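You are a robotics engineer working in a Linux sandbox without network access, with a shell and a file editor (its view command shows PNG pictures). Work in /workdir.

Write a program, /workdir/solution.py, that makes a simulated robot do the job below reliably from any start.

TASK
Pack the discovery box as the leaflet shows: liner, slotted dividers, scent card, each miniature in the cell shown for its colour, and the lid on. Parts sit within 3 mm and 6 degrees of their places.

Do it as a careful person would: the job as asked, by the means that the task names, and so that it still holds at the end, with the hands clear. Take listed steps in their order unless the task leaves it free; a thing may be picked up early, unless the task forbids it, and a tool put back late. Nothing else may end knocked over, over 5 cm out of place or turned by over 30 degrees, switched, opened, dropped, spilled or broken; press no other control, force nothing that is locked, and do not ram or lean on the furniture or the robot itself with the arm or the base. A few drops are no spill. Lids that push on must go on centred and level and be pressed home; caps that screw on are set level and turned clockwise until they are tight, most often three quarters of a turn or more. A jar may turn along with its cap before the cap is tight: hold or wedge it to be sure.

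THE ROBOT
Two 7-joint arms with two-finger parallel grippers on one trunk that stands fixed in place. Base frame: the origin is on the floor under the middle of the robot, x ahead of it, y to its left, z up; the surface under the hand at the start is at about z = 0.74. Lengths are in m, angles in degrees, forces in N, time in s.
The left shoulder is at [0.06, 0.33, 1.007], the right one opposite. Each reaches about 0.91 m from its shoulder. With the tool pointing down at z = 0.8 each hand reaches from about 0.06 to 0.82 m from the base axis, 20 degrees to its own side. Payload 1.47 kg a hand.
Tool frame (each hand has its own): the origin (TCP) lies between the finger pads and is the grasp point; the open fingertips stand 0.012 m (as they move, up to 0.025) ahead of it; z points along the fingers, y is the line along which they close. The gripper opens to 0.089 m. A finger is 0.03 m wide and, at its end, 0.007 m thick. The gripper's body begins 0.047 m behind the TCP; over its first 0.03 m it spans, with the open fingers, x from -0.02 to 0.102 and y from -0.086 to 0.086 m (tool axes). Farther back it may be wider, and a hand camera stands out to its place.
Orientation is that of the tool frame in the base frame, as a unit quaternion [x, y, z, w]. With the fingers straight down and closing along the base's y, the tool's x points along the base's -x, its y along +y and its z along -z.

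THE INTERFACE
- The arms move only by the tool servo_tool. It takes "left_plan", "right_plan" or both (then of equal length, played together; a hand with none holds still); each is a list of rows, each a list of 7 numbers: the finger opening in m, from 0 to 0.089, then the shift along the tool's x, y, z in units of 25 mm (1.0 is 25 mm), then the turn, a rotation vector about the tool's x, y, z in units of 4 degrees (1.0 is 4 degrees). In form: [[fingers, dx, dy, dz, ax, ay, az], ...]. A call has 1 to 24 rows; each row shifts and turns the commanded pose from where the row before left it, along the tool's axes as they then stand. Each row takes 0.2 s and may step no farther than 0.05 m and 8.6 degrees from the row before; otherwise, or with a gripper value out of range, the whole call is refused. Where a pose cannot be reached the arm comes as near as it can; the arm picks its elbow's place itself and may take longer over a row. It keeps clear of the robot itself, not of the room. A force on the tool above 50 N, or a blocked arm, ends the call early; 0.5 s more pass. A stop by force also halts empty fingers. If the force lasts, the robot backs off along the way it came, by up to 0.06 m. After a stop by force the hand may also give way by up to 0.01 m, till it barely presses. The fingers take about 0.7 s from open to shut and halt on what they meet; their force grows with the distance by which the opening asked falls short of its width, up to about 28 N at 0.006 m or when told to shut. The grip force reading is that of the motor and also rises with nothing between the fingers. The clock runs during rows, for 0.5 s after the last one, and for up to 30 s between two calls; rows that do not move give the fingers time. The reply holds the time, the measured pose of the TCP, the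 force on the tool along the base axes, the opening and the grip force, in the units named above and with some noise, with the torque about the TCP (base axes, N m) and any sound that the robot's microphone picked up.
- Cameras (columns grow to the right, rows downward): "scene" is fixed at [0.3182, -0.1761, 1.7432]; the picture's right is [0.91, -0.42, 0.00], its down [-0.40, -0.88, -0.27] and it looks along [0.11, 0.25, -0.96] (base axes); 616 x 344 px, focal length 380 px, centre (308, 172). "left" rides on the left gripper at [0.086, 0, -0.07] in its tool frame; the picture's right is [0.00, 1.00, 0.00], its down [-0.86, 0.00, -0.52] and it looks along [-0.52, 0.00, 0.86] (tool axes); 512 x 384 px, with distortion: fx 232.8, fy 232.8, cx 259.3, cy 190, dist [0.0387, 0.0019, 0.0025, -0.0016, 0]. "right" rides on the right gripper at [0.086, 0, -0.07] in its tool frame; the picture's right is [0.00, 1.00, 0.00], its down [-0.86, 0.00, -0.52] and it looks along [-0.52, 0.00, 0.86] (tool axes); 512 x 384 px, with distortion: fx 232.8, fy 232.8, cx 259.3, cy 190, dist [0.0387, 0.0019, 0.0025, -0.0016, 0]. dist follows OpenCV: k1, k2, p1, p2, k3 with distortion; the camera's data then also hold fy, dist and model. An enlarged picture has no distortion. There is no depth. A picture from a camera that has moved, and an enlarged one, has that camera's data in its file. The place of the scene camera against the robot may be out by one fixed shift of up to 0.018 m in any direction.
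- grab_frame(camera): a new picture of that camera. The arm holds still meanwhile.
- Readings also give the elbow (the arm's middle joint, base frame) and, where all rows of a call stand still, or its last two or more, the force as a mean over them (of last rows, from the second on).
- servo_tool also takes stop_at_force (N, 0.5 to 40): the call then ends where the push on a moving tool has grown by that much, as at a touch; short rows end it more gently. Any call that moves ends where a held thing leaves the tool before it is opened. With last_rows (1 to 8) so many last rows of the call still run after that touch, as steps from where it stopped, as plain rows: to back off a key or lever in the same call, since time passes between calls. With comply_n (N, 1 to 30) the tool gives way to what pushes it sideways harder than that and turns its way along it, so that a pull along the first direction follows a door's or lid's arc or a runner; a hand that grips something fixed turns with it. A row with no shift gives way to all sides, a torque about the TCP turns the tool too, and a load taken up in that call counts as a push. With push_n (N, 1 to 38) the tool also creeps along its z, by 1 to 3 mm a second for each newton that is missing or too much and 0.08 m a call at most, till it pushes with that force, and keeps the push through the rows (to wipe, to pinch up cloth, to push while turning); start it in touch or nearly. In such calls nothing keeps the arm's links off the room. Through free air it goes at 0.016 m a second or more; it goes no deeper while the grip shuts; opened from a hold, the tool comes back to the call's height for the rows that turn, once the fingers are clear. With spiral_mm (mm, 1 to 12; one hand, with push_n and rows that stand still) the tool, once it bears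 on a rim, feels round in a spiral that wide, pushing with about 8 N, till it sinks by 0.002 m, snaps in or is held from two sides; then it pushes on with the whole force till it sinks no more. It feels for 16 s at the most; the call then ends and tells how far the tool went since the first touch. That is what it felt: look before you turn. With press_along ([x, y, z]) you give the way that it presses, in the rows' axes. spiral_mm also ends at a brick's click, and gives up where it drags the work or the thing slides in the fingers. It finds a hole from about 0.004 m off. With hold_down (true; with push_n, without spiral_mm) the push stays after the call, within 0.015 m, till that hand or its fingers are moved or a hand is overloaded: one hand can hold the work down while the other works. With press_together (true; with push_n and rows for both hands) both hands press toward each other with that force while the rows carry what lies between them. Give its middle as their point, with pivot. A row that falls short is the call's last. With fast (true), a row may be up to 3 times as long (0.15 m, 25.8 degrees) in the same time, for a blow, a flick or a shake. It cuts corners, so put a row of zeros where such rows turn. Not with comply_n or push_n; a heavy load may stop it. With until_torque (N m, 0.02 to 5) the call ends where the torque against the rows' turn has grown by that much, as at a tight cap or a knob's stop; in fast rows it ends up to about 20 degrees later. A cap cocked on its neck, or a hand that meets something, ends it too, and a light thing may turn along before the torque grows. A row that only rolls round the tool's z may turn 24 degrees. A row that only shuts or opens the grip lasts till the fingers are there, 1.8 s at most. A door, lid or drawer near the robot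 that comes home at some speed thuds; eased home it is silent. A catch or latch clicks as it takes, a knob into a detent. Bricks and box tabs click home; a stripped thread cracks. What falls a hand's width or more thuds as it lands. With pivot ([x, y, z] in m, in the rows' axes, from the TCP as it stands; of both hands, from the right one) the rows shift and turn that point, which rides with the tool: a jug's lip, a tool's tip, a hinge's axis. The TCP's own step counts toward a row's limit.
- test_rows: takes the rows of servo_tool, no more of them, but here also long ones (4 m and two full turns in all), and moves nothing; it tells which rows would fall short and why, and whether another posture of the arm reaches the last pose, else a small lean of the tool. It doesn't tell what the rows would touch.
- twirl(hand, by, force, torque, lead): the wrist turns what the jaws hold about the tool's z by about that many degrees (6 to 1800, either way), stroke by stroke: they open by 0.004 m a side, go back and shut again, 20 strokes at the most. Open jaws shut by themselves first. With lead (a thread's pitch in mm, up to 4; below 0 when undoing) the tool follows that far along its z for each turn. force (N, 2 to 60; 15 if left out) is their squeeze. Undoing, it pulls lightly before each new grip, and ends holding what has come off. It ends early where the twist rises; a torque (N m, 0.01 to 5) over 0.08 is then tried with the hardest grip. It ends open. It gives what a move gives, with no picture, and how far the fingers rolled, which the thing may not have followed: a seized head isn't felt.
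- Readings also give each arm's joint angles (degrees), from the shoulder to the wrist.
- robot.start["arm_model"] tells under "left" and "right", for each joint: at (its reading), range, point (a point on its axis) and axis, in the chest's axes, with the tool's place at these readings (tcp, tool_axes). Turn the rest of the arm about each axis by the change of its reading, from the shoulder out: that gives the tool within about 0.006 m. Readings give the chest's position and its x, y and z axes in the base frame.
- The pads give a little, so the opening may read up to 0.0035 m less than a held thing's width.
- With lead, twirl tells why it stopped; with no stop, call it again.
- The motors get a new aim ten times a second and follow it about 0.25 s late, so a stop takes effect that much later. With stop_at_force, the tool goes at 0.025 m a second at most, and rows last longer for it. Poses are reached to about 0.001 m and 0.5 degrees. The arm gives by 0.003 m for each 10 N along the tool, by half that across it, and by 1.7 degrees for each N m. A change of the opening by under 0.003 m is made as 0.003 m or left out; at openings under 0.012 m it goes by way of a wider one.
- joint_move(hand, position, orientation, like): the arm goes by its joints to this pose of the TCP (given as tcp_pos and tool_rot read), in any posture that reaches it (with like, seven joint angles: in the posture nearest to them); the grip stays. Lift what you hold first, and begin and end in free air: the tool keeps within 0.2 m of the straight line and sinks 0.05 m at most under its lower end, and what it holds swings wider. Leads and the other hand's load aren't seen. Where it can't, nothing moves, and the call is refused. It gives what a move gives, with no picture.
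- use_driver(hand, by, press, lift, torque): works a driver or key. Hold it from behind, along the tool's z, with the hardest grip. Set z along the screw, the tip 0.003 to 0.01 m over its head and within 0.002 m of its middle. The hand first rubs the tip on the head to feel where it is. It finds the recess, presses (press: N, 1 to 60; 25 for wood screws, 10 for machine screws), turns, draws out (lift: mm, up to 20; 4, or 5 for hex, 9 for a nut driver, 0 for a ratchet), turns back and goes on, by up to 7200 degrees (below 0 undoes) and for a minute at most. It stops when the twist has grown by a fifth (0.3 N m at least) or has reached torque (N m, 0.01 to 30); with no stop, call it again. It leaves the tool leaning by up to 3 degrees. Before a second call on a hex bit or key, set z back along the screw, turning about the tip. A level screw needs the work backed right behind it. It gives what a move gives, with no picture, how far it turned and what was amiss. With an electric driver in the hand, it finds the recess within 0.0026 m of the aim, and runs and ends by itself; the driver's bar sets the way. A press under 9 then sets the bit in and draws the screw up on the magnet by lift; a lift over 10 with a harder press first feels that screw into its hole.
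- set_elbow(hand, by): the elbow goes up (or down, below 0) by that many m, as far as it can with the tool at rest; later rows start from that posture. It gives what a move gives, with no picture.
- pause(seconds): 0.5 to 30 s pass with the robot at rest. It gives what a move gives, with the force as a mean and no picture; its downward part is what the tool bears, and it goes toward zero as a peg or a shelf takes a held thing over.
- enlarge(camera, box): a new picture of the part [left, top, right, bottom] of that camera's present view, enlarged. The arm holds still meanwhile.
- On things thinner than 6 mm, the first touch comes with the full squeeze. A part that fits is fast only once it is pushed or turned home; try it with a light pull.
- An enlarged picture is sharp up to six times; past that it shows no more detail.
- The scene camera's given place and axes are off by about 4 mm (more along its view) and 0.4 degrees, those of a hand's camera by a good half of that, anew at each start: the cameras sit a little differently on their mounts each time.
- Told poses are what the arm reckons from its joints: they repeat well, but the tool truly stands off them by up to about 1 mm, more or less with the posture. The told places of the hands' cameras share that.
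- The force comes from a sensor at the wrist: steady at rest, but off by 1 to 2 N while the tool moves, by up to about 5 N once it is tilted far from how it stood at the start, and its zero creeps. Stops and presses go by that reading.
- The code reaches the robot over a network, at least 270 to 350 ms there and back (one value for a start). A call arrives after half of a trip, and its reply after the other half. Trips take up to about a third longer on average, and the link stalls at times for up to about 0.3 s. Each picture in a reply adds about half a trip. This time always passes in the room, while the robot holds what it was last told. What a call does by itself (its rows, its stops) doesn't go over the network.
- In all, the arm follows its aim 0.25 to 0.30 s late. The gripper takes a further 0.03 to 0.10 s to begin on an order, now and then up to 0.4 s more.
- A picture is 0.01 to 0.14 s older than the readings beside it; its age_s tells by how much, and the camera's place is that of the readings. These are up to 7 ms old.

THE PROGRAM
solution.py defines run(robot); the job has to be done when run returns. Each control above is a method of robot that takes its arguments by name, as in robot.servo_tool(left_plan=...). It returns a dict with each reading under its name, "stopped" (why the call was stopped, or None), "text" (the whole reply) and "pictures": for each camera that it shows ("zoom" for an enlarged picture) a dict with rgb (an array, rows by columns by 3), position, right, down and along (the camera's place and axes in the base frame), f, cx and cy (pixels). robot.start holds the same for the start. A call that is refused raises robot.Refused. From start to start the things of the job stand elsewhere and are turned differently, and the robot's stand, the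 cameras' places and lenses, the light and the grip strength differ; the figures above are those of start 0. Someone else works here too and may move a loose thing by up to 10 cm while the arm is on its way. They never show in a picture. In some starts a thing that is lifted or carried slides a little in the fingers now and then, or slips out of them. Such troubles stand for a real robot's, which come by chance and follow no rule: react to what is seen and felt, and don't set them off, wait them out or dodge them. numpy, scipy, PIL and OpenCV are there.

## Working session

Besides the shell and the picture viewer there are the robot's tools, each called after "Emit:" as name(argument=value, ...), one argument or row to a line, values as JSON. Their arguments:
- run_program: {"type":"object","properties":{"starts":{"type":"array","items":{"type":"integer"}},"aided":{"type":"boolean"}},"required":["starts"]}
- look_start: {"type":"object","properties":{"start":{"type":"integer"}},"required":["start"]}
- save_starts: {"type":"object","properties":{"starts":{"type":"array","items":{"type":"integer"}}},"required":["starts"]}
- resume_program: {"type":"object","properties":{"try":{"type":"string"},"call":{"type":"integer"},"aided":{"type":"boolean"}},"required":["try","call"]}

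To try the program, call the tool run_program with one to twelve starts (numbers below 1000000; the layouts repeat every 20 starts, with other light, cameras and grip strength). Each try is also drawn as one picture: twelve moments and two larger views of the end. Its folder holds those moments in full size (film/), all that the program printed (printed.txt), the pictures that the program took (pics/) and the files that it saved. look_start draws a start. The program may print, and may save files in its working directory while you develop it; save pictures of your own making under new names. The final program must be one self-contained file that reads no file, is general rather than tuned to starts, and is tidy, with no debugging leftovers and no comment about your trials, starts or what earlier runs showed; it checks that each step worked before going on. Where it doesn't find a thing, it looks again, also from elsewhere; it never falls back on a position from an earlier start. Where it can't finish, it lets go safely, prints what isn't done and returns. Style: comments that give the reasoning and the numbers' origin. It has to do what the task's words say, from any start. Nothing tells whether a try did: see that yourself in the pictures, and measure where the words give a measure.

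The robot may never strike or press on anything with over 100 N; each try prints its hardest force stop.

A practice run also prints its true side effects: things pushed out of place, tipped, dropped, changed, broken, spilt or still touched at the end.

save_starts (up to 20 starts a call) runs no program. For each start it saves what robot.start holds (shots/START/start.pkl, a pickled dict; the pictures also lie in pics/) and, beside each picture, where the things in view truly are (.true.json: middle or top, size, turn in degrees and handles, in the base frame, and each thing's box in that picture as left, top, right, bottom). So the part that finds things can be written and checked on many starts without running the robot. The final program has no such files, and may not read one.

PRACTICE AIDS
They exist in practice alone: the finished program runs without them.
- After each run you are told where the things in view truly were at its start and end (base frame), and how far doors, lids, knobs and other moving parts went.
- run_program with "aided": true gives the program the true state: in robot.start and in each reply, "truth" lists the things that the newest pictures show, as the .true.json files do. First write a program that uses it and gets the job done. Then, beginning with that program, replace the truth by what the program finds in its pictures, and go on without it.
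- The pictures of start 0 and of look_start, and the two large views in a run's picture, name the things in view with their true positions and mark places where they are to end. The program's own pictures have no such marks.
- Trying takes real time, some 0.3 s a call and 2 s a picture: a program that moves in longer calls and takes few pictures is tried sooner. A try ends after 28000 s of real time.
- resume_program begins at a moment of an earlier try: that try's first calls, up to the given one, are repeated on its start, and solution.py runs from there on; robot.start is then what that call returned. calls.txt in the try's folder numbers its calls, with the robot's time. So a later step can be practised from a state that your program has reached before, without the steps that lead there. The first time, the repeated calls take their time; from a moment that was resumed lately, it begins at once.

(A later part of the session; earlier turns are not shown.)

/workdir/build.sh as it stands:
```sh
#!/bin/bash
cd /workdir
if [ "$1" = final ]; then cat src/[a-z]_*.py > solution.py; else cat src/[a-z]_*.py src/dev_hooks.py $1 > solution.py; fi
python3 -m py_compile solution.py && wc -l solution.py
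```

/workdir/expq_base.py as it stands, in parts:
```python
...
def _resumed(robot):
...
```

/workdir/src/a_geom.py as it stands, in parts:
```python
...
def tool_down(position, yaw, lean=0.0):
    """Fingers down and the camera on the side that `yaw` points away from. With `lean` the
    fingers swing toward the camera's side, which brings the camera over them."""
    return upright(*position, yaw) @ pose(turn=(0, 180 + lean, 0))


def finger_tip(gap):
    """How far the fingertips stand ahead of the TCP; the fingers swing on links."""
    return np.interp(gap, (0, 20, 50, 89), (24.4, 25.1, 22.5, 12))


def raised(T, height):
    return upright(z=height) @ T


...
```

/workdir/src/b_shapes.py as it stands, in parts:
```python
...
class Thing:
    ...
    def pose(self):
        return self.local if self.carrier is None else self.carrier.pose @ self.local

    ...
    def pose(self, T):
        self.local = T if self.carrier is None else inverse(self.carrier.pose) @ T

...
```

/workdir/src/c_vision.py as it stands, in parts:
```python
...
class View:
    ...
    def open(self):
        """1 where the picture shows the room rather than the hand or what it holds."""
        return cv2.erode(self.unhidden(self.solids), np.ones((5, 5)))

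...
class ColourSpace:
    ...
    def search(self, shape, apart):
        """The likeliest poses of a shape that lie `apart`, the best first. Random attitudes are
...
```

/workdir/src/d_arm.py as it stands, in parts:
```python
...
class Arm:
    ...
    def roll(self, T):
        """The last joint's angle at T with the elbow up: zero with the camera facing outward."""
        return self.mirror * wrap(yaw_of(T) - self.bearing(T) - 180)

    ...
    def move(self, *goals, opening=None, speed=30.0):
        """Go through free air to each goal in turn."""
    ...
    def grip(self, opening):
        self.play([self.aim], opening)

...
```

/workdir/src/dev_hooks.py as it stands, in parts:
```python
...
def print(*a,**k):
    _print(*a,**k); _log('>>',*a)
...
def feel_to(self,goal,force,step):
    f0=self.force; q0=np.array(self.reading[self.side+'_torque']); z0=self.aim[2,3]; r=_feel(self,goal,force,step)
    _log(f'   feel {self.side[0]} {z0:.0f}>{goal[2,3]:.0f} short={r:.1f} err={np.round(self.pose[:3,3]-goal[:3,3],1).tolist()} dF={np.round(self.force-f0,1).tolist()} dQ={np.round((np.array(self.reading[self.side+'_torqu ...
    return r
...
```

```bash
cd /workdir && sed -n 930,1181p src/e_job.py
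```

```text
        mat = Thing("mat", *chart.slab("mat", beside_box, 18, 2))
        fixed, movable = [self.rack, mat, self.box, self.leaflet], [self.lid, *self.miniatures.values()]
        for thing in movable:
            self.spot(thing, chart, self.things[:5], thing.shape.turns)
        for _ in range(15):
            cost, *scoop = cheapest(self.scoops(self.card.pose, [self.table, *fixed, *movable], 2))
            if cost < np.inf:
                if self.scoop(*scoop):
                    return scoop[0]
            elif route := self.route(fixed + movable, 5) or self.route(fixed, 9):
                track = np.vstack([apply(T, stroke.points[0]) for stroke, poses in route for T in poses])
                self.bare = self.bare[spatial.distance.cdist(self.bare, track).min(1) > 60]
                blocking = max(movable, key=lambda thing: thing.inset(track).max())
                if blocking.inset(track).max() > -8:
                    self.clear_away(blocking)
                    continue
                self.shove(self.card, *cheapest(self.pushes(*route[0]))[1:])
            else:
                break
            self.measure_flat_card()
        raise Lost("the scent card lies flat and cannot be pushed to an edge")

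    def line_up(self, arm, seat, doubtful):
        """Hover over the seat and measure both it and the load. Returns the seat as it is used."""
        thing, shape = arm.load, arm.load.shape
        for _ in range(3):
            cost, turned = self.best_seat(arm, shape, inverse(thing.local), seat)
            if cost == np.inf:
                raise Trouble(f"the seat of the {thing.name} is out of this hand's reach")

            def hover():  # 10 over the card's top
                foot = self.base.pose @ turned
                return raised(foot, TABLE + 72 - foot[2, 3]) @ inverse(thing.local)
            self.go(arm, hover() @ pose(shape.peek))
            arm.settle()
            result, view = self.fit_base(arm)
            # A poor fit is only believed where it agrees with what was known.
            if result.matched > (0.6 if is_near(result.pose, self.base.pose, 2.5, 2) else 0.8):
                self.base.pose = result.pose
                self.measure_held(arm, view if shape.wide else self.view_of_load(arm), doubtful)
                arm.move(hover())
                return turned
            self.locate(self.base, self.arms)
        raise Trouble(f"the {self.base.name} does not show under the {thing.name}")

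    def lower(self, arm, home):
        """Feel down along the seat's own axis; a box with one corner on the mat leans by over a
        degree. Returns how far above home the load has stopped."""
        shape, axis = arm.load.shape, self.base.pose[:3, 2]
        stop = shape.stop_short(inverse(arm.load.local))

        def at(height):
            return pose(height * axis) @ home

        def height():
            return (arm.pose[:3, 3] - home[:3, 3]) @ axis

        def tipped(unloaded):
            """If only the liner's far wall meets the rim, 1.6 N tip it in the fingers. That is too
            little for a stop, but shows in the mean force at rest."""
            arm.settle()
            return arm.force[2] - unloaded[2] > 1
        arm.move(at(shape.mouth + 10))
        arm.settle()
        unloaded = arm.force
        if arm.feel_to(at(shape.mouth - 6), 4, 0.8) or (arm.load is self.liner and tipped(unloaded)):
            return height()
        if arm.feel_to(at(max(stop, 4)), 5, 2) < 1.5:
            for force in (shape.push, shape.push + 3):
                if height() > stop + 2:
                    arm.feel_to(at(stop or -6), force, 0.7)
        return height()

    def insert(self, arm, seat):
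        """Set the load into its seat, and let go if it has got there."""
        thing, shape = arm.load, arm.load.shape
        for attempt, nudge in enumerate(NUDGES * (1.5 if shape.wide else 1)):
            if attempt % 4 == 3:  # the load may hide the very edge that would show the error
                self.locate(self.base, self.arms)
            turned = self.line_up(arm, seat, doubtful=attempt > 1)
            height = self.lower(arm, self.base.pose @ turned @ inverse(thing.local) @ upright(*nudge))
            # What is well in is pushed the rest of the way: if it were wedged, pulling it out
            # would lift its seat. The mat lies 4 under the box's floor, so without a floor the
            # box has been moved.
            if -3 < height < max(shape.loose, 2.5) and (shape.wide or self.fit_base(arm)[0].matched > 0.6):
                self.release(arm, self.base)
                thing.local = turned
                if shape.loose and height > 2:
                    self.press(arm, thing, height)
                return
            # A slide in the fingers runs nearly along the camera's line of sight and is easily
            # missed, but where the load has met the rim or the floor tells how low it hangs.
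            slid = height - shape.mouth if height > shape.mouth - 3.5 else height if height < 14 else 0
            thing.pose = raised(thing.pose, -slid)
            arm.feel_to(pose((shape.mouth + 10 + slid - height) * self.base.pose[:3, 2]) @ arm.aim, 10, 4)
        raise Trouble(f"the {thing.name} does not go in")

    def press(self, arm, thing, height):
        """Push a thing home with shut fingers, harder if it stays more than 2 proud."""
        grip = min(thing.shape.grips(0), key=lambda grip: sum(difference(thing.pose @ grip, arm.aim)))
        T = raised(thing.pose @ grip, thing.shape.reach_down(grip))
        for force in (5, 10, 15):
            arm.move(raised(T, height + 12), opening=0)
            arm.feel_to(raised(T, -6), force, 1)
            height = arm.pose[2, 3] - T[2, 3]
            arm.move(raised(T, height + 30))
            if height < 2:
                break
        if not -3 < height < 15:  # it is not in its seat, or only loosely
            thing.ride_on(None)
            raise Trouble(f"the {thing.name} has not gone home")
        if height > 2.5:
            raise Lost(f"the {thing.name} is stuck {height:.0f} mm proud")

    def is_seated(self, shape, T, seat):
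        """Whether T is within 2.5 mm and 5 degrees of a seat, one way round or another."""
        return any(is_near(T, self.base.pose @ seat @ upright(yaw=turn), 2.5, 5)
                   for turn in range(0, 360, 360 // shape.symmetry))

    def fetch(self, thing, seat):
        """Find a thing and take it, with a grip that will do for its seat. Returns the arm, or
        None if the thing is found in its seat."""
        for _ in range(5):
            arms = self.likely_arms(thing, seat)
            if thing.carrier is self.rack:
                self.locate_in_rack(thing, arms)
            elif isinstance(thing.shape, Miniature):
                self.locate_miniature(thing, arms)
            elif thing.settled and thing not in self.plates:
                self.locate(thing, arms)
            else:
                self.locate_fallen(thing, seat)
            if self.is_seated(thing.shape, thing.pose, seat):
                thing.ride_on(self.base)
                return None
            if lies_flat(thing):
                return self.rescue_card()
            if thing.shape.slotted and thing.carrier is None:
                if self.is_caught(thing):
                    self.unhook(thing)
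                    continue
                cost, *shift = cheapest(self.shifts(thing, seat))
                if cost < cheapest(self.fallen_plans(thing, thing.pose, seat))[0]:
                    self.shove(thing, *shift)
                    continue
            arm, grip, place = self.plan(thing, seat)
            self.pick(arm, thing, grip)
            if place is None:
                return arm
            self.set_down(arm, place)
        raise Trouble(f"the {thing.name} gives no grip that suits its seat")

    def pack(self, thing, seat):
        """Fetch a thing and set it into its seat, starting afresh after each trouble."""
        for _ in range(8):
            try:
                for arm in self.arms:
                    # A plate is hard to pick up again, but an arm only unwinds with an empty hand.
                    if arm.load and (arm.load not in self.plates or arm.twist > 150):
                        self.put_aside(arm)
                arm = thing.carrier if thing.carrier in self.arms else self.fetch(thing, seat)
                for _ in range(2):
                    if arm and thing in self.plates and not thing.shape.suits(inverse(thing.local)):
                        arm = self.hand_over(arm, seat)
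                if arm:
                    self.insert(arm, seat)
                return
            except Lost:
                raise
            except Trouble as trouble:
                print(f"Trouble: {trouble}.")
        raise Lost(f"the {thing.name} could not be packed")

    def prepare(self):
        """Find everything, read the leaflet and calibrate. Returns the cells' colours."""
        for arm in self.arms[::-1]:
            self.park(arm)
        if self.survey() and self.survey(40) and (missing := self.survey(-40)):
            raise Lost(f"not found: {', '.join(missing)}")
        colours = insist(self.read_leaflet)
        for arm in self.arms[::-1]:
            insist(self.calibrate, arm)
        return colours

    def check_cells(self, colours):
        """Look into the box and pack again any miniature whose cap does not show in its cell."""
        views = self.look_round(self.liner.middle + 30 * Z, 230, 70, 3)
        for colour, cell in zip(colours, CELLS):
            thing = self.miniatures[colour]
            if cap_shows(views, colour, thing.pose) < 0.5:
                print(f"The {thing.name} does not show in its cell; looking again.")
                thing.ride_on(None)
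                self.pack(thing, upright(*cell))

    def pack_level(self, thing, seat):
        """Pack the liner or the lid and look at it. Either only gets down and lies level if all
        its walls have gone past the rim below, and then it is centred to 1."""
        self.pack(thing, seat)
        result = fit(self.look_round(thing.middle, 250, 85, 2), thing.shape, thing.pose, thing.shape.spread)
        off = inverse(self.base.pose @ seat) @ result.pose
        if result.matched < 0.75 or not -4 < off[2, 3] < 3 or tilt_of(off) > 2:
            thing.ride_on(None)
            raise Trouble(f"the {thing.name} does not show in its place")

    def work(self):
        colours = self.prepare()
        insist(self.locate, self.box, self.arms)
        # The box takes the liner either way round; the card's side goes where it is easy to reach.
        seats = [upright(yaw=yaw) @ upright(0, -Liner.offset, Box.floor) for yaw in (0, 180)]
        insist(self.pack_level, self.liner, min(seats, key=lambda seat: min(
            self.strain(self.left, self.box.pose @ seat @ upright(0, 56) @ grip)
            for grip in CARD.grips(0))))
        # From now on the liner is what is measured, and the box goes with it.
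        self.liner.ride_on(None)
        self.box.ride_on(self.liner)
        self.base = self.liner
        # Once filled it hides its pocket, so it is taken not to turn by more than 45 degrees.
        self.liner.shape.guesses = (0,)
        self.liner.shape.turns = yaw_of(self.liner.pose) + np.arange(-44, 45, 4)
        half = Liner.pitch / 2
        seats = (upright(0, half), upright(0, -half), upright(half, yaw=90), upright(-half, yaw=90),
                 upright(0, np.mean(Liner.pocket)))
        for plate, seat in zip(self.plates, seats):
            self.pack(plate, seat)
        for colour, cell in zip(colours, CELLS):
            self.pack(self.miniatures[colour], upright(*cell))
        self.check_cells(colours)
        insist(self.pack_level, self.lid, upright(0, Liner.offset, Box.height - Box.floor))

    def unpacked(self):
        liner = [] if self.base is self.liner else [self.liner]
        return liner + [thing for thing in (*self.plates, *self.miniatures.values(), self.lid)
                        if thing.carrier is not self.liner]

    def withdraw(self):
        """Leave with empty hands, well clear of everything."""
        for arm in sorted(self.arms, key=lambda arm: not arm.load):
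            with contextlib.suppress(Trouble):
                if arm.load:
                    insist(self.put_aside, arm)
                self.park(arm)


def run(robot):
    packer = Packer(robot)
    try:
        packer.work()
        print("The box is packed and closed.")
    except (Trouble, robot.Refused) as trouble:
        names = ", ".join(thing.name for thing in packer.unpacked())
        print(f"Not done: {trouble}." + (f" Not packed: {names}." if names else ""))
    packer.withdraw()
```

```bash
cd /workdir && cat src/d_arm.py
```

```text
# ---------------------------------------------------------------- the arms

OPEN = 88.8
CARRY = TABLE + 165  # the TCP's height in transit: a held part clears all on the table by 25
REST_JOINTS = [-15, -40, 0, 136, 0, 84, -15]  # elbow up, hand down, all rolls near their middle


def hand_blocks(gap):
    """The gripper's body, its camera and its fingers in the tool frame, each with the numbers of
    points that stand for it."""
    inner, tip = gap / 2, finger_tip(gap)
    blocks = [(block((-35, 35), (-65, 65), (-160, -45)), (2, 6, 7)),
              (block((60, 112), (-22, 22), (-100, -63)), (3, 3, 2))]
    for s in (-1, 1):
        blocks += [(block((-15, 15), (s * inner, s * (inner + 7.5)), (tip - 30, tip)), (6, 2, 6)),
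                   (block((-8, 8), (s * inner, s * (inner + 14)), (tip - 30, tip - 6)), (3, 2, 4))]
    return blocks


@cache
def hand_points(gap):
    return np.array([point for solid, counts in hand_blocks(gap)
                     for point in itertools.product(*map(np.linspace, *solid, counts))])


def hands_fit(A, gap_a, B, gap_b):
    """Whether two hands at these poses stay 8 clear of each other."""
    points = apply(inverse(A) @ B, hand_points(gap_b))
    return all(np.maximum(low - points, points - high).max(1).min() > 8
               for (low, high), _ in hand_blocks(gap_a))


class Arm:
    def __init__(self, robot, side):
        self.robot, self.side, self.reading = robot, side, robot.start
        self.aim = self.pose  # the controller's commanded pose, from which rows count
        self.opening = OPEN
        self.load, self.load_width = None, 0.0
        self.mishaps = []  # tool poses that it did not get to
        self.lens = View(robot.start["pictures"][side])
        self.wood = self.lens.wood
        self.lens_distortion = robot.start["pictures"][side].get("dist", np.zeros(5))
        self.mount = inverse(self.pose) @ self.lens.told
        self.mount_error = np.eye(4)
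        model = robot.start["arm_model"][side]
        joints = 1000 * np.array(model["point"])
        self.shoulder = joints[0] + 1000 * np.array(robot.start["chest position"])
        self.stretch = np.linalg.norm(joints[3] - joints[0]) + np.linalg.norm(joints[4] - joints[3])
        roll_axis, to_tcp = np.array(model["axis"][6]), 1000 * np.array(model["tcp"]) - joints[4]
        self.hand_length = abs(to_tcp @ roll_axis)
        self.wrist_offset = np.linalg.norm(np.cross(to_tcp, roll_axis))
        self.mirror = 1 if side == "left" else -1
        self.rest = tool_down((330, 400 * self.mirror, TABLE + 320), 180)

    # --- readings

    @property
    def pose(self):
        T = pose(1000 * np.array(self.reading[self.side + "_tcp_pos"]))
        T[:3, :3] = Rotation.from_quat(self.reading[self.side + "_tool_rot"]).as_matrix()
        return T

    @property
    def gap(self):
        return 1000 * self.reading[self.side + "_finger_gap"]

    @property
    def joints(self):
        return self.reading[self.side + "_joint angles"]

    @property
    def force(self):
        return np.array(self.reading[self.side + "_contact_force"])

    def solids(self):
        """Pads, ribs and links of the fingers and the gripper's body, each 1 oversize."""
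        inner, tip = self.gap / 2 - 0.5, finger_tip(self.gap) + 1
        blocks = [block((-32, 32), (-70, 70), (-160, -40))]
        for s in (-1, 1):
            blocks += [block((-16, 16), (s * inner, s * (inner + 8.5)), (-20, tip)),
                       block((-9, 9), (s * inner, s * (inner + 15)), (-20, tip - 5)),
                       block((-15, 15), (s * inner, s * (inner + 55)), (-47, tip - 40))]
        return [(self.pose, b) for b in blocks]

    # --- what the arm can reach

    def bearing(self, T):
        return np.degrees(np.arctan2(T[1, 3] - self.shoulder[1], T[0, 3] - self.shoulder[0]))

    def slack(self, T):
        """How far the arm is from fully stretched with the tool at T, or from folding up against
        itself or the trunk; the latter bounds are those that test_rows gives."""
        wrist = T[:3, 3] - self.hand_length * T[:3, 2] - self.shoulder
        ahead = wrist @ T[:3, 2]
        aside = np.linalg.norm(wrist - ahead * T[:3, 2])
        return min(self.stretch - np.hypot(ahead, aside - self.wrist_offset),
                   np.hypot(*wrist[:2]) - 190 + 0.45 * min(wrist[2], 0), wrist[0] - 110, T[0, 3] - 210)

    def roll(self, T):
        """The last joint's angle at T with the elbow up: zero with the camera facing outward."""
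        return self.mirror * wrap(yaw_of(T) - self.bearing(T) - 180)

    # --- moving

    def play(self, poses, opening=None, **options):
        """Run through the poses. Returns why the robot stopped early, or None."""
        self.opening = self.opening if opening is None else min(opening, OPEN)
        for first in range(0, len(poses), 24):
            rows, before = [], self.aim
            for T in poses[first:first + 24]:
                step = inverse(before) @ T
                rows.append([float(v) for v in (self.opening / 1000, *step[:3, 3] / 25,
                                                *turn_of(step) / 4)])
                before = T
            self.reading = self.robot.servo_tool(**{self.side + "_plan": rows}, **options)
            self.aim = before
            if self.reading["stopped"]:
                self.aim = self.pose
            self.check_load()
            if self.reading["stopped"]:
                return self.reading["stopped"]
        return None

    def check_load(self):
        """A load that is lost between two calls shows only in the fingers having shut."""
        if self.load and (self.gap < max(self.load_width - 8, 0.5)
                          or "left the tool" in (self.reading["stopped"] or "")):
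            thing = self.load
            self.let_go(None)
            thing.pose = upright(*thing.pose[:2, 3], TABLE, yaw_of(thing.pose))  # to be sought there
            raise Trouble(f"the {thing.name} slipped out of the fingers")

    def take(self, thing, local):
        thing.carrier, thing.local, self.load, self.load_width = self, local, thing, self.gap

    def let_go(self, carrier):
        self.load.ride_on(carrier)
        self.load = None

    @property
    def twist(self):
        """The shoulder's and forearm's rolls wind up on servo moves; their limit is 175."""
        if self.joints[5] < 20:  # once the wrist is past straight, it may come back the wrong way
            return 175
        return max(abs(self.joints[0]), abs(self.joints[2]), 1.5 * abs(self.joints[4]))

    def untwist(self):
        """Go to the rest posture by the joints. If there is no way from here, there may be one
        next time."""
        with contextlib.suppress(self.robot.Refused):
            self.reading = self.robot.joint_move(
                hand=self.side, position=list(self.rest[:3, 3] / 1000), like=REST_JOINTS,
                orientation=list(Rotation.from_matrix(self.rest[:3, :3]).as_quat()))
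            self.aim = self.pose
            self.check_load()

    def follow_reading(self, share):
        """Correct the reckoned commanded pose by part of what the arm reports."""
        error = inverse(self.aim) @ self.pose
        self.aim = self.aim @ pose(share * error[:3, 3], share * turn_of(error))

    def settle(self):
        """The arm creeps on by up to 1 after a move has ended; wait for that."""
        self.reading = self.robot.pause(seconds=0.5)
        self.check_load()
        self.follow_reading(0.5)

    def path(self, start, goal, roll, speed):
        """Rows from start to goal that ease in and out, turning the way the last joint allows."""
        swing = wrap(self.bearing(goal) - self.bearing(start))
        turn = min((wrap(yaw_of(goal) - yaw_of(start)) + k for k in (-360, 0, 360)),
                   key=lambda d: abs(roll + self.mirror * (d - swing)) + 0.05 * abs(d))
        turned = upright(yaw=turn) @ start
        lean = turn_of(inverse(turned) @ goal)
        shift = goal[:3, 3] - start[:3, 3]
        # Easing peaks at 1.5 times the mean step; a row may turn 8.6 degrees.
        count = int(max(np.linalg.norm(shift) / speed, (abs(turn) + np.linalg.norm(lean)) / 5.5)) + 2
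        poses = []
        for t in np.arange(1, count + 1) / count:
            t = t * t * (3 - 2 * t)
            T = upright(yaw=t * turn) @ start @ pose(turn=t * lean)
            T[:3, 3] = start[:3, 3] + t * shift
            poses.append(T)
        return poses, roll + self.mirror * (turn - swing)

    def move(self, *goals, opening=None, speed=30.0):
        """Go through free air to each goal in turn."""
        poses, start, roll = [], self.aim, self.joints[6]
        for goal in goals:
            if max(difference(start, goal)) > 0.05 or not poses:
                more, roll = self.path(start, goal, roll, speed)
                poses, start = poses + more, goal
        stopped = self.play(poses, opening)
        off, turned = difference(self.pose, goals[-1])
        if stopped or off > 4 or turned > 2:
            self.aim = self.pose
            raise Short(f"the {self.side} hand did not arrive ({stopped or f'{off:.0f} mm short'})")
        self.follow_reading(0.5)

    def feel_to(self, goal, force, step):
        """A straight move that ends at a touch. The stop comes 0.25 s late, so rows of `step` mm
        add about 4 N per mm. Returns how far short of the goal the hand ended."""
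        start = self.aim
        count = max(1, int(np.ceil(difference(start, goal)[0] / step)))
        whole = inverse(start) @ goal
        poses = [start @ pose(t * whole[:3, 3], t * turn_of(whole))
                 for t in np.arange(1, count + 1) / count]
        stopped = self.play(poses, stop_at_force=force)
        short = (goal[:3, 3] - self.pose[:3, 3]) @ unit(goal[:3, 3] - start[:3, 3])
        return max(short, 0.01) if stopped else 0.0

    def grip(self, opening):
        self.play([self.aim], opening)

    # --- the hand's camera

    def looking_at(self, point, distance, yaw, lean):
        """The tool pose that has `point` a little above the middle of the picture, clear of the
        fingers: the camera looks 31 degrees off their direction, the point lies 27 off."""
        T = tool_down((0, 0, 0), yaw, lean)
        ray = np.array([-np.sin(np.radians(27)), 0, np.cos(np.radians(27))])
        T[:3, 3] = point - apply(T, self.mount[:3, 3] + distance * ray)
        return T

    def picture(self, points=None):
        """A new picture, enlarged as far as it goes while it still holds the points."""
        height, width = self.lens.rgb.shape[:2]
        if points is not None:
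            seen = apply(inverse(self.pose @ self.mount @ self.mount_error), points)
            flat = seen[:, :2] / np.maximum(seen[:, 2:], 1)
            radial = 1 + self.lens_distortion[0] * np.minimum(np.sum(flat ** 2, 1, keepdims=True), 2)
            pixels = np.clip(flat * radial * self.lens.focal + self.lens.centre, 0, (width, height))
            low, high = pixels.min(0), pixels.max(0)
            half = np.array([width, height]) / 2 * max(*(high - low) / (width, height), 1 / 6)
            middle = np.clip((low + high) / 2, half, (width, height) - half)
            if half[0] < 0.43 * width:
                box = [int(round(v)) for v in (*(middle - half), *(middle + half))]
                reply = self.robot.enlarge(camera=self.side, box=box)
                return View(reply["pictures"]["zoom"], self.mount_error, self.solids(), self.wood)
        picture = self.robot.grab_frame(camera=self.side)["pictures"][self.side]
        wood = wood_in(picture["rgb"])
        self.wood = self.wood if wood is None else wood
        return View(picture, self.mount_error, self.solids(), self.wood)
```

```bash
cd /workdir && python3 - <<'E'
import glob,re,collections
d=collections.defaultdict(list)
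for f in sorted(glob.glob('runs/0[456]*/log.txt')):
    L=open(f).read().split('\n')
    for i,l in enumerate(L):
        if l.startswith('pick '):
            name=' '.join(l.split()[2:]).split('  ')[0]
            kind='card' if 'card' in name else 'divider' if 'divider' in name else 'liner' if 'liner' in name else 'lid' if name.startswith('lid') else 'mini'
            g=[]
            for m in L[i+1:i+5]:
                if m.startswith('   feel'):
                    a=re.search(r'(\d+)>(\d+).*gap=([\d.]+)',m)
                    if a and int(a[2])>int(a[1]): d[kind].append(float(a[3])); break
                else: break
for k,v in d.items():
    print(k,len(v),sorted(collections.Counter(v).items()))
E
grep -n "class Plate" -A75 src/b_shapes.py | head -130
```

```text
liner 85 [(5.9, 12), (6.0, 52), (6.1, 21)]
divider 330 [(1.9, 84), (2.0, 108), (2.1, 84), (2.2, 8), (2.4, 1), (3.2, 1), (34.0, 1), (34.4, 3), (34.5, 3), (34.8, 1), (35.5, 1), (35.7, 1), (35.9, 4), (36.0, 21), (36.1, 6), (36.3, 1), (36.4, 1), (36.7, 1)]
card 61 [(1.0, 2), (1.1, 10), (1.2, 27), (1.3, 21), (1.4, 1)]
lid 53 [(19.9, 13), (20.0, 28), (20.1, 11), (20.2, 1)]
mini 381 [(14.3, 5), (14.4, 9), (14.5, 2), (14.7, 76), (14.8, 148), (14.9, 58), (15.0, 9), (15.1, 21), (15.2, 44), (15.3, 4), (29.2, 1), (29.3, 2), (29.5, 1), (56.0, 1)]
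177:class Plate(Shape):
178-    """A divider or the card, standing on edge along x. A divider is `slotted` from above (1) or
179-    from below (-1). The fingers reach `depth` down it; their pads begin 5 from the tips."""
180-    guesses, least_upright = (0,), 0.0
181-
182-    def __init__(self, length, width, height, depth, colour, channel, slotted=0, peek=(0, 0, 0)):
183-        self.length, self.width, self.height, self.depth = length, width, height, depth
184-        self.colour, self.channel, self.slotted, self.peek = colour, channel, slotted, peek
185-        self.extent = block((-length / 2, length / 2), (-width / 2, width / 2), (0, height))
186-        self.solids = [self.extent + [[0.3], [-0.3]]]
187-        self.colours = ["charcoal" if colour == "black" else colour]
188-        self.upside_down = pose((0, 0, height), (180, 0, 0))
189-        self.loose = 28 if slotted else 0  # then a divider is 12 into its grooves
190-
191-    def grid(self, margin):
192-        """Points all over its face and so far beyond its edges."""
193-        x, z = np.meshgrid(np.linspace(-1, 1, 13) * (self.length / 2 + margin),
194-                           np.linspace(-margin, self.height + margin, 5))
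195-        return np.dstack([x, 0 * x, z])
196-
197-    @cached_property
198-    def marks(self):
199-        """Its colour on its face, and another one 4 beyond its edges."""
200-        rim = np.vstack([self.grid(4)[[0, -1]].reshape(-1, 3), self.grid(4)[:, [0, -1]].reshape(-1, 3)])
201-        return [(1, *self.colours, self.grid(-2.5).reshape(-1, 3)), (-0.7, *self.colours, rim)]
202-
203-    def outline(self, eye):
204-        low, high = self.extent
205-        middle = (low + high) / 2
206-        edges = []
207-        for axis in range(3):
208-            i, j = [k for k in range(3) if k != axis]
209-            for si, sj in itertools.product((0, 1), repeat=2):
210-                start = middle.copy()
211-                start[i], start[j] = self.extent[si, i], self.extent[sj, j]
212-                outward, end = np.sign(start - middle), start.copy()
213-                facing = ((eye - start) * outward > 0).sum()
214-                if axis != 1 and facing == 1:
215-                    start[axis], end[axis] = low[axis] + 1.5, high[axis] - 1.5
216-                    edges += edge(start, end, -outward, self.channel, step=1.5)
217-                elif axis == 1 and facing and abs(eye[1]) < 15:
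218-                    # Seen edge-on, only these short edges tell where it ends, so they count often.
219-                    start[1], end[1] = -0.1, 0.1
220-                    look = (self.channel, 1) if facing == 1 else ("any", 0)
221-                    edges += 12 * edge(start, end, -outward, *look)
222-        return [e for e in edges if abs(abs(e[0]) - Liner.pitch / 2) > 3.5]
223-
224-    def grips(self, lean):
225-        return [self.pinch((0, 0, self.height - self.depth), yaw) for yaw in (0, 180)]
226-
227-    def top_grips(self):
228-        """Shallower ones along its upper edge, for where there is less room."""
229-        return [self.pinch((x, 0, self.height - 12), yaw) for x in (0, -20, 20) for yaw in (0, 180)]
230-
231-    def fallen_grips(self):
232-        """By its faces from all round; a divider, which is stiff, also across its long edges near
233-        one end, with the camera on that side so that it sees the rest."""
234-        grips = self.grips(0) + self.top_grips()
235-        end, top = self.length / 2 - 10, self.height - 9
236-        places = [(end, top, 45), (end, top, 70), (end, self.height / 2, 90), (end, 9, 110),
237-                  (end, 9, 135), (end, 9, 160), (20, 10, 180), (0, 10, 180)]
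238-        for (x, z, lean), side, turn in itertools.product(places, (0, 180), (0, 180)):
239-            grips.append(upright(yaw=side) @ self.pinch((x, 0, z), 0, lean) @ upright(yaw=turn))
240-        for x, side, face, tilt, lean in itertools.product(
241-                (38, 22) if self.slotted else (), (0, 180), (-90, 90), (-20, 0, 20), (-25, 0, 25)):
242-            over = pose((x, 0, self.height / 2), (face + tilt, 0, 0))
243-            grips.append(upright(yaw=side) @ over @ tool_down((0, 0, 2), 180, lean)
244-                         @ pose((0, 0, -finger_tip(self.height))))
245-        return grips
246-
247-    def span(self, grip):
248-        return self.width if abs(grip[1, 1]) > 0.7 else self.height
249-
250-    def beyond(self, grip):
251-        """Across its edges, the fingers feel on down to what it lies on."""
252-        return 0 if self.span(grip) == self.width else 4 + self.height / 2 * abs(grip[1, 1])
```

```bash
cd /workdir && cat expq.py expq_base.py | head -120; cat dev.py | head -60; cat src/dev_hooks.py; sed -n '325,352p' runs/064_start1013/calls.txt | cut -c1-150
```

```text
def _tr(a):
    return [t for t in a.robot.grab_frame(camera=a.side)['truth'] if 'divider' in t['name'] or 'card' in t['name']]
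def _near(a,p):
    t=min(_tr(a),key=lambda t:np.linalg.norm(1000*np.array(t['centre'])-p)); return 1000*np.array(t['centre']),t['yaw'],t['tilt']
def easy(P,a,pos,yaw,lean=0): return min((tool_down(pos,yaw+k,lean) for k in (0,180)),key=lambda T:abs(a.roll(T)))
def run(robot):
    P=Packer(_Spy(robot)); a=P.left; P.park(P.right)
    a.move(tool_down((380,250,1050),180,20))
    ts=_tr(a); card=[1000*np.array(t['centre']) for t in ts if 'card' in t['name']][0]
    ds=sorted([t for t in ts if 'divider' in t['name']],key=lambda t:-np.linalg.norm(1000*np.array(t['centre'])-card))
    ps=[1000*np.array(t['centre']) for t in ds]; n=unit((ps[3]-ps[0])*(1,1,0)); d=np.cross(n,Z); yaw=np.degrees(np.arctan2(d[1],d[0]))
    for k in WHICH:
        p=ps[k]; T=easy(P,a,p+(18-11+24.4)*Z,yaw)
        P.travel(a,raised(T,50),opening=12); a.feel_to(T,4,3); a.grip(0); a.move(raised(T,10.5))
        foot=np.array([*p[:2],762.5]); R=pose(foot,24*np.cross(Z,n))@pose(-foot)
        a.move(R@a.aim); a.grip(10); a.move(pose(50*(R[:3,:3]@Z))@a.aim); S=T.copy(); S[2,3]=790+24.4; a.move(pose(-14*n+30*Z)@S,pose(-14*n)@S,opening=0); a.feel_to(pose(20*n)@S,8,3); a.move(raised(T,120))
        q=p+14*n
        for i in range(4):
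            q,y,tilt=_near(a,p+8*n); print(k,i,'n %.0f d %.0f z %.0f'%((q-p)@n,(q-p)@d,q[2]),round(y-yaw),tilt)
            if not 50<tilt<70 or i==3: break
            free(P,a,q,n,d,yaw,i)
            a.move(raised(T,120))
    print('card',(_near(a,card)[0]-card).round())
    P.park(a)
WHICH=(1,3)
def free(P,a,q,n,d,yaw,i):
    foot=q+38*d*(-1)**i; foot[2]=762+finger_tip(45)
    T=easy(P,a,foot,yaw); a.move(raised(T,65),opening=45)
    if not a.feel_to(raised(T,6),4,4):
        a.feel_to(raised(T,-4),2,0.7); a.grip(0); print('   gap',a.gap,round(a.pose[2,3]-T[2,3],1),a.force); a.grip(50)
    a.move(raised(T,65))


# ======================= experiment scaffolding
_START='eJzVV31UFNcVB2QRqTGKHI9fUbQmJQaW2Q+WXWLy1hDzPCLEgESLrsuwzH7YZXfdnY2AYkgNKjkTk+poNDWWBo2xSehJrB6x6qwaQ4IfQbQ1npaIklApVrFJ7NFG7Zt5M7uzy+efzfwBb9/9vXfv+937m3enOnbLLxOjhKeKTWGG+2i3x0OVsnlMLE2V0+ziUzFRUbSjjMpKJpREgpOy0mba4jF73L6s5CWEUpOpT0UWFUFoU5NVSkKv0phElNvtNHvdtAAjCJVg5rH4D6EScRa3iyYttNnq9looDA6hgnt5V/j7M1odLhvlNdtIjxCjXq/H8zYv6fNI26IQ8exyt8NFJ5Mum5PiT6DVKDNSk9NUOqUB/dPxP1SqDKWWn+On9Cqlhh9r1coM0R/lLHGvxLFoDHwgmgwDfzgNoTaYErwOmz2cIm1GBjp8GqFUCwPEgkobAoaxJOcoTSQJ4wZhSdqsb5qwtQ+esCGCKEKcjmBKn6nUoag0mQJhOkKJEq9Sq4VQNWrepicwb1pVyKmMLIMB06DVGwS+eDpMCRY75aOTEVcO2uF2icVCqMTzi2VDZEpAslwIZokqSBGhxqdMFZeqQySKcyIVfFQmFtU1qmYWRokPM1Je06yJTYHgK9VjXeUX7kPQuK9l9av72yC4lRudtaleQTEPhdU2hi8oyW29tfdHCHrwlsG9gyaKSexd68LiILTXgGJ+Jqv9QcEPR2iBheDAn7c1Xf31bGZ0pByQrXE7/7zNjOklCsGTcU4AOwgQnVb+gYGJokvj0kvCUsjdt2KTcWGBhn9ggGwRo5EpBXNU/5+zl8atfwKCv9752/SWb4sh+P6rjz74XeFvEaVhksHwtuQlgYm6Dsi1FGz8Lnf5OMTtU8M/zzGdpphR4cIJJ6Z3CrhgCsb2oaRBaR0pV9ag6NGRSpNlYUwvscmKMLG35HAeCiX6n5ESkiexvqxanDHOP42eMygPE3BmAmSdVEIyFWJmG5ftnBT/dgzkLhfVrN/ctg0lIqnj8PmidYjZcC1i/ETd1e7J2WmQkwagZ/KH8UggKMkhSfJYAS7xz80U4UFyBPPM4CaR3PVNrYSjKCbe47DQfi/yxV9UCp+FclHCMD4YMDPO5S/zVChRjr2UsszvpB2k10tWsMxIs5dCiffRXr+FZjezjEJAssxwVymGbGZzomrY7OgSdj2bz6bkROcMq2HtBKMopSs8FL8kxqpnazdg6zAmehabl5c37wF6hD85UTRbUps9/v2MM0/mnfsN13501A7Nuz1cetuMuFe2RBtZZGYUQjpYe7pdzXuza+W+ZqHVq5Ia4JXK60Bx8g3VyrQ2TiJCWB1b6l7pGmDxdGd55e7Ui9yiJR9z13d2cgVbp230r+jgsGvS6XbZBlh9YzXIWHboHFgsnOAKKH7p+Snjlnfh1dFWFhqravE7I8ZSjn75jLh0YywV6BeFixG5sVFmHyr7XZVXYEPSKr905vBM9R/GO9WPHV+35yL4I0ttsJhauKaczNrZxbfA0PhLy57cfVVXBDBrPYBUFxIz92q4IfG35hG97VlHt7iogFvw+luuxLXtYGj8Segf995qzS1ZwIm7Ca7tL0Jj2QQ5ex6toFmRPVtA5NLK/5KQsaUOX1+HVWCPKZ/9ff+rq1vqgVAr08wAF08pEEkILx5FmbuUcrJMnJcsdZBoEMzUllfiZrSlT/IzsfxLe8iJmvq988W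qhlaQ3Oo2Dz/bCJrVn36sdP17iIlib8eZt82nIhKVPbRE4Zrolg7O6QTJDTVREnrTqZfnclUmscJ+AomqwzeZ38+MIL1lZoxD6bLX8DmLIen+ru4J3TVTDr5wvc+ru/D4G0tTbqMr48uGpMorcymUOnT/UNILPUC1492M4kB4UQdM4vvZaKqWzfaNjZew1rpBsYsCEtY4EBZF6eGvyuC103DwBf6MEPxlCj+aGnHtDGzmTFXc3JdPbUKN39etG856noTgXI/b8axNj1fXH5jz++bAWtS78K3IlOchaEXt4b3vDmDzBalFOX4hddbO6wE0U1v3i/yF5JDMoV4z0P2vu9locFq4XivQIWPJckfwag3eicEB1yM/Y2fc6wcPNY2B4B+6yoff3Ho4goLm+yfLlt79CHJf7Gj33743HXI3hEbAj80dxbNrM3OaIOha4d84bWsB5OpOPY5ahRGYoa6kRMXh6HqEy/lsz813PoHgxNTXRsR8HS2uXrtq3s8Nx9DqpXc/vHTt6WC3gFfnSvzOi7j+0RnjfE5HKW4gavFDMcNQLyh24urmRXvWHUfsHFqWAVbfgOATfA6KGSF0gPLmQ+IDgnw+WFd60DOOUpoNNSnzZFECKUppNsQv5bcX8Trbh1uyaz8gzTyOWrIjnvqLCU+hlqxYrM9QSwYFNSF9jceVF2zJ7Pv/v5VlPxqpKW5gTfVj/sN/17z54K0ZkGt/puiGZeprEJzh3zQ/nMDmxl81MmtSkPnyoqc/0FWOhuDLY0d2j9nRjs2XxHLkzpNjjXm79kLQkrfr/WMLm4dkbnv0uYT35hPo60EIMR+CT9P5Cs1Cx2vqV05ALifu5h0vnKO/CcHu8TO3E0dHRbwytotfhlyH75/7bHV3UOlTT5w/QY7F5jbxeKDz8z8ZFo8ugaD93rQHyrldOMBra795tKFTjYSDP4IgdxKJLv/ILLz6G2GsQ7jLu8C3XzwCQZZcToXzt5njbrOQM4ofnqFCtbfIdGRvxWzwjq/tkX1LVae1PzRpxUuU/UIv5QS7fNEJFfYREFKO6HrQgPx+v/J/XT+LZQ=='

def _resumed(robot):
    import base64,zlib
    old=pickle.loads(zlib.decompress(base64.b64decode(_START)))
    for s in ('left','right'): old['pictures'][s]['rgb']=np.full((384,512,3),(180,153,115),np.uint8)
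    now=robot.start
    spy=_Spy(robot); spy.start=old
    P=Packer(spy)
    for a in P.arms: a.reading=now; a.aim=a.pose
    return P,spy
def _where(arm):
    r=arm.robot.grab_frame(camera=arm.side)
    print('TRUE',[(t['name'],t['centre'],t['yaw'],t['tilt']) for t in r['truth'] if 'black' in t['name'] or 'rack' in t['name'] or 'stand' in t['name']])
def _div(a):
    r=a.robot.grab_frame(camera=a.side)
    t=[t for t in r['truth'] if t['name']=='black divider' and t['tilt']>30][0]
    print('  div',t['centre'],t['yaw'],t['tilt']); return 1000*np.array(t['centre'])
import json,glob,sys,os,pickle,time
_src=''.join(open(f).read() for f in sorted(glob.glob('src/[a-z]_*.py')))
exec(compile(_src,'solution','exec'))
def load_pic(png):
    d=json.load(open(png[:-4]+'.json')); d['rgb']=cv2.imread(png)[:,:,::-1].copy(); return d
def truth_of(layout):
    return json.load(open(f'shots/{layout}/pics/000_scene.true.json'))['things']
def hand_solids(pic,gap=88.8):
    # tool pose from the told camera pose
    axes=np.column_stack([pic[k] for k in ('right','down','along')]); C=np.eye(4); C[:3,:3]=axes; C[:3,3]=1000*np.array(pic['position'])
    M=np.eye(4); M[:3,:3]=Rotation.from_matrix(np.array([[0,1,0],[-.857,0,-.515],[-.515,0,.857]]).T).as_matrix(); M[:3,3]=(86,0,-70)
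    class A: pass
    a=A(); a.gap=gap; a.pose=C@inverse(M); return Arm.solids(a)
def survey_views(layout):
    fs=sorted(f for f in glob.glob(f'sv/{layout}/*.png') if '/000_' not in f)
    return [View(p,solids=hand_solids(p)) for p in map(load_pic,fs)]
def overlay(view,shape,T,im=None):
    if im is None: im=view.rgb[:,:,::-1].copy()
    e=Edges(view,shape,T,1.5)
    if e.count:
        sc=max(0.5,2*e.pixel)
        off,found=e.nearest(sc)
        for u,o,f in zip(view.project(e.points),off,found):
            cv2.circle(im,tuple((u*16).astype(int).tolist()),12,(0,255,0) if f and abs(o)<0.6*sc else (255,0,255),-1,cv2.LINE_AA,4)
    return im
def fmt(T): return f'[{T[0,3]:.1f} {T[1,3]:.1f} {T[2,3]:.1f} yaw {yaw_of(T):.1f} tilt {min(tilt_of(T),180-tilt_of(T)):.1f}]'
def fmt6(D): return np.round(np.r_[D[:3,3],turn_of(D)],2).tolist()
def grid(ims,n,out='v/a.png',scale=1):
    h=max(i.shape[0] for i in ims); w=max(i.shape[1] for i in ims)
    ims=[cv2.copyMakeBorder(i,0,h-i.shape[0],0,w-i.shape[1],0) for i in ims]
    while len(ims)%n: ims.append(np.zeros_like(ims[0]))
    im=np.vstack([np.hstack(ims[i:i+n]) for i in range(0,len(ims),n)])
    cv2.imwrite(out,im if scale==1 else cv2.resize(im,None,fx=scale,fy=scale,interpolation=cv2.INTER_AREA))
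def load_fit(path):
    d=pickle.load(open(path,'rb')); vs=[]
    for w in d['views']:
        T=w['told']; pic=dict(rgb=cv2.imdecode(w['rgb'],1),f=w['focal'][0],fy=w['focal'][1],cx=w['centre'][0],cy=w['centre'][1],position=T[:3,3]/1000,right=T[:3,0],down=T[:3,1],along=T[:3,2])
        v=View(pic,solids=w['solids'],wood=w.get('wood',180*WOOD)); v.pose=w['pose'].copy(); vs.append(v)
    a=d['attrs']; nm=d['shape']
    if nm=='Plate': sh=CARD if a['length']==85 else BLACK_DIVIDER if a['colour']=='black' else YELLOW_DIVIDER
    elif nm=='Miniature': sh=Miniature(a['colour'])
    elif nm=='Rack': 
        b=Bench(type('R',(),dict(start=pickle.load(open('shots/0/start.pkl','rb'))))); sh=b.rack.shape
        for t in b.plates[:5-a['n']]: t.carrier=None
    else: sh=globals()[nm]()
    d['views']=vs; d['shape']=sh
    return d
def load_views(ws):
    vs=[]
    for w in ws:
        T=w['told']; pic=dict(rgb=cv2.imdecode(w['rgb'],1),f=w['focal'][0],fy=w['focal'][1],cx=w['centre'][0],cy=w['centre'][1],position=T[:3,3]/1000,right=T[:3,0],down=T[:3,1],along=T[:3,2])
        v=View(pic,solids=w['solids'],wood=w.get('wood',180*WOOD)); v.pose=w['pose'].copy(); vs.append(v)
    return vs
def load_plate(f):
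    d=pickle.load(open(f,'rb'))
    p=Packer(type('R',(),dict(start=pickle.load(open('shots/0/start.pkl','rb')))))
    p.table=Thing('table',Shape(),d['table'][0]); p.table.shape.extent=d['table'][1]; p.bare=d['bare']
    by={t.name:t for t in p.things}
    for t in p.things: t.carrier=None; t.local=d['things'][t.name][0] if t.name in d['things'] else None
    for n,(T,c) in d['things'].items():

# ======================= development hooks (not part of the final program)
import pickle, os, time as _time
_N=[0]; _LOG=[]
def _log(*a):
    with open('log.txt','a') as f: _print(*a,file=f)
_print=print
def print(*a,**k):
    _print(*a,**k); _log('>>',*a)
def overlay(view,shape,T,im=None):
    if im is None: im=view.rgb[:,:,::-1].copy()
    e=Edges(view,shape,T,1.5)
    if e.count:
        sc=max(0.5,2*e.pixel)
        off,found=e.nearest(sc)
        for u,o,f in zip(view.project(e.points),off,found):
            cv2.circle(im,tuple((u*16).astype(int).tolist()),12,(0,255,0) if f and abs(o)<0.6*sc else (255,0,255),-1,cv2.LINE_AA,4)
    return im
def fmt(T): return f'[{T[0,3]:.1f} {T[1,3]:.1f} {T[2,3]:.1f} yaw {yaw_of(T):.1f} tilt {min(tilt_of(T),180-tilt_of(T)):.1f}]' if T is not None else 'None'
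def fmt6(D): return np.round(np.r_[D[:3,3],turn_of(D)],2).tolist()
_CALL=[0]; _DEPTH=[0]; _TRUTH=[None]
def _flush(): pass
def _save(kind,r,views,shape,guess,spread,pivot,note=''):
    _N[0]+=1; nm=type(shape).__name__; pv=guess if pivot is None else pivot
    if r.pose is None: return
    _log(f'   {kind}{_N[0]:03d} {nm} m={r.matched:.2f} n={r.count:.0f} {fmt(r.pose)} d={fmt6(inverse(pv)@r.pose@inverse(guess)@pv)} {note}')
    os.makedirs('fits',exist_ok=True)
    if kind=='fallen': nm='Fallen'
    cv2.imwrite(f'fits/{_N[0]:03d}_{nm}.jpg',np.hstack([overlay(v,shape,r.pose) for v in views[-3:]]),[1,88])
    attrs={k:v for k,v in vars(shape).items() if k in('length','colour')}; attrs['n']=len(getattr(shape,'plates',[]))
    pickle.dump(dict(views=[dict(rgb=cv2.imencode('.jpg',v.rgb,[1,97,cv2.IMWRITE_JPEG_SAMPLING_FACTOR,cv2.IMWRITE_JPEG_SAMPLING_FACTOR_444])[1],focal=v.focal,centre=v.centre,told=v.told,pose=v.pose,solids=v.solids,wood=v.wood) for v in views],shape=type(shape).__name__,attrs=attrs,guess=guess,spread=spread,pivot=pivot,result=r.pose,matched=r.matched,truth=_TRUTH[0]),open(f'fits/{_N[0]:03d}_{nm}.pkl','wb'))
def _outer(f,after):
    def g(*a,**k):
        _DEPTH[0]+=1
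        try: r=f(*a,**k)
        finally: _DEPTH[0]-=1
        if not _DEPTH[0]: after(r,*a,**k)
        return r
    return g
def _tr(shape):
    return [f"TRUE {t['centre']} yaw {t['yaw']} tilt {t['tilt']}" for t in (_TRUTH[0] or []) if t['name']==getattr(shape,'colour','')+' miniature']
fit=_outer(fit,lambda r,views,shape,guess,spread,pivot=None,thorough=True:_save('fit',r,views,shape,guess,spread,pivot))
fit_turned=_outer(fit_turned,lambda r,views,shape,guesses,spread,pivot=None:_save('fit',r,views,shape,min(guesses,key=lambda g:difference(g,r.pose)[1]),spread,pivot))
fit_fallen=_outer(fit_fallen,lambda r,views,shape,point:_save('fallen',r,views,shape,pose(point),None,None,f'mid {apply(r.pose,(0,0,28)).round(0)} axis {r.pose[:3,2].round(2)} {_tr(shape)}'))
fit_mount=_outer(fit_mount,lambda r,views,shape,guess:_log(f'   mount {len(views)}',(fmt6(r[0])[:3],fmt(r[1])) if r else None))
def _loose(r,space,shape,seeds):
    _save('loose',r,space.views,shape,r.pose,None,None,f'merit {r.merit:.2f} mid {apply(r.pose,shape.extent.mean(0)).round(0)} slots {slots_show(space.views,shape,r.pose) if shape.slotted else 0:.2f}')
fit_loose=_outer(fit_loose,_loose)
_feel=Arm.feel_to
def feel_to(self,goal,force,step):
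    f0=self.force; q0=np.array(self.reading[self.side+'_torque']); z0=self.aim[2,3]; r=_feel(self,goal,force,step)
    _log(f'   feel {self.side[0]} {z0:.0f}>{goal[2,3]:.0f} short={r:.1f} err={np.round(self.pose[:3,3]-goal[:3,3],1).tolist()} dF={np.round(self.force-f0,1).tolist()} dQ={np.round((np.array(self.reading[self.side+'_torque'])-q0)@self.pose[:3,:3],2).tolist()} gap={self.gap:.1f} c{_CALL[0]}')
    return r
Arm.feel_to=feel_to
_spot=TableMap.spot
def spot(self,shape,allowed,turns):
    _flush(); T,s=_spot(self,shape,allowed,turns); _log(f'   spot {type(shape).__name__} {getattr(shape,"colour","")} {s:.2f} {fmt(T)}'); return T,s
TableMap.spot=spot
def _trace(name):
    f=getattr(Packer,name)
    def g(self,*a,**k):
        _flush()
        _log(name,*[x.name if isinstance(x,Thing) else x.side if isinstance(x,Arm) else '' for x in a],f'c{_CALL[0]}',*[f'j={[round(j) for j in x.joints]} {fmt(x.pose)}' for x in a if isinstance(x,Arm)])
        try: return f(self,*a,**k)
        finally: _flush()
    setattr(Packer,name,g)
for _n in _TRACE if '_TRACE' in globals() else ('overview','locate','locate_miniature','locate_fallen','examine_fallen','hand_over','examine','calibrate','read_leaflet','pick','set_down','put_aside','pack','press','line_up','check_cells','pack_level','rescue_card','unhook','shove','scoop','clear_away'):
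    if hasattr(Packer,_n): _trace(_n)
_plan=Packer.plan
def plan(self,thing,seat):
    t=_time.process_time(); a,g,p=_plan(self,thing,seat)
    _log(f'   plan {a.side} span {thing.shape.span(g)} tool {fmt(thing.pose@g)} effort {self.effort(a,thing,thing.pose,g):.1f} place {fmt(p)} {_time.process_time()-t:.0f}s'); return a,g,p
Packer.plan=plan
_blobs=Packer.blobs
def blobs(self,*a):
    r=_blobs(self,*a); _log('   blobs',np.round(r[:4]).tolist()); return r
Packer.blobs=blobs
class _Spy:
    def __init__(s,r): s._r=r; s.start=r.start; s.Refused=r.Refused
    def __getattr__(s,n):
        f=getattr(s._r,n)
        def g(**k):
            r=f(**k); _CALL[0]+=1
            if r.get('truth'): _TRUTH[0]=r['truth']
            if r.get('stopped') and 'as much as was asked' not in r['stopped']: _log(f'   STOP c{_CALL[0]}',r['stopped'][:200],r['left_tcp_pos'],r['right_tcp_pos'],r['left_finger_gap'],r['right_finger_gap'])
            if n=='joint_move': _log('   joint_move',r[k['hand']+'_joint angles'],r[k['hand']+'_tcp_pos'],f'c{_CALL[0]}')
            for l in r.get('text','').split('\n'):
                if 'sound' in l or 'heard' in l or 'microphone' in l: _log(f'   SOUND c{_CALL[0]}',l[:120])
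            return r
        return g
_run=run
def run(robot):
    t0=_time.time()
    try: _run(_Spy(robot))
    except Exception:
        import traceback; print(traceback.format_exc()[-900:])
    finally: _flush(); _log(f'real {_time.time()-t0:.0f}s cpu {_time.process_time():.0f}s')


_cap=cap_shows
def cap_shows(views,colour,T):
    r=_cap(views,colour,T)
    if r>0.25: _log(f'   cap {colour} {r:.2f}')
    return r

_route=Packer.route
def route(self,things,most):
    t=_time.process_time(); r=_route(self,things,most)
    _log(f'   route {most} edge {self.table.corners()[:,0].min():.1f} card {self.card.middle.round(1)}',[(STROKES.index(st),len(ps)*5-5,ps[-1][:2,3].round().tolist(),round(yaw_of(ps[-1]))) for st,ps in r] if r else None,f'{_time.process_time()-t:.0f}s'); return r
Packer.route=route
_hs=heading_shows
def heading_shows(views,T):
    r=_hs(views,T); _log(f'   heading {r:.2f}'); return r
325 996.3 s servo_tool
326 998.7 s servo_tool
327 999.1 s grab_frame
328 1004.9 s servo_tool
329 1007.6 s servo_tool
330 1007.9 s grab_frame
331 1013.4 s servo_tool
332 1013.9 s grab_frame
333 1029.6 s servo_tool
334 1033.5 s servo_tool
335 1036.5 s servo_tool
336 1042.4 s servo_tool
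337 1045.4 s servo_tool
338 1047.0 s servo_tool
339 1049.5 s servo_tool
340 1049.9 s grab_frame
341 1054.1 s servo_tool
342 1054.4 s enlarge
343 1060.2 s servo_tool
344 1062.8 s servo_tool
345 1063.1 s grab_frame
346 1079.9 s servo_tool
347 1081.0 s servo_tool
348 1083.9 s servo_tool
349 1085.2 s servo_tool
350 1087.0 s servo_tool
351 1091.3 s servo_tool
352 1092.6 s pause
```

```bash
cd /workdir && cat > expu.py <<'E'
def _tr(a):
    return [t for t in a.robot.grab_frame(camera=a.side)['truth'] if 'divider' in t['name'] or 'card' in t['name']]
def _near(a,p,name):
    t=min((t for t in _tr(a) if name in t['name']),key=lambda t:np.linalg.norm(1000*np.array(t['centre'])-p)); return 1000*np.array(t['centre']),t['yaw'],t['tilt']
def easy(P,a,pos,yaw,lean=0): return min((tool_down(pos,yaw+k,lean) for k in (0,180)),key=lambda T:abs(a.roll(T)))
def run(robot):
    P,spy=_resumed(robot); a=P.left
    p=np.array([404,217,780.])
    look=easy(P,a,p+120*Z,-98)
    a.move(raised(a.aim,30),look)
    for i in range(3):
        q,y,tilt=_near(a,p,'divider'); print(i,'div',q,y,tilt,'card',_near(a,p,'card'))
        if tilt>70: break
        foot=q+38*np.array([np.cos(np.radians(y)),np.sin(np.radians(y)),0])*(-1)**i; foot[2]=762+finger_tip(45)
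        T=easy(P,a,foot,y); a.move(raised(T,65),opening=45)
        if not a.feel_to(raised(T,6),4,4):
            a.feel_to(raised(T,-4),2,0.7); a.grip(0); print('   gap',a.gap,round(a.pose[2,3]-T[2,3],1),a.force)
            if LIFT: a.move(raised(a.aim,LIFT))
            a.grip(50)
        a.move(raised(T,65),look)
LIFT=6
E
cat expq_base.py expu.py > expv.py; ./build.sh expv.py
```

```text
2713 solution.py
```

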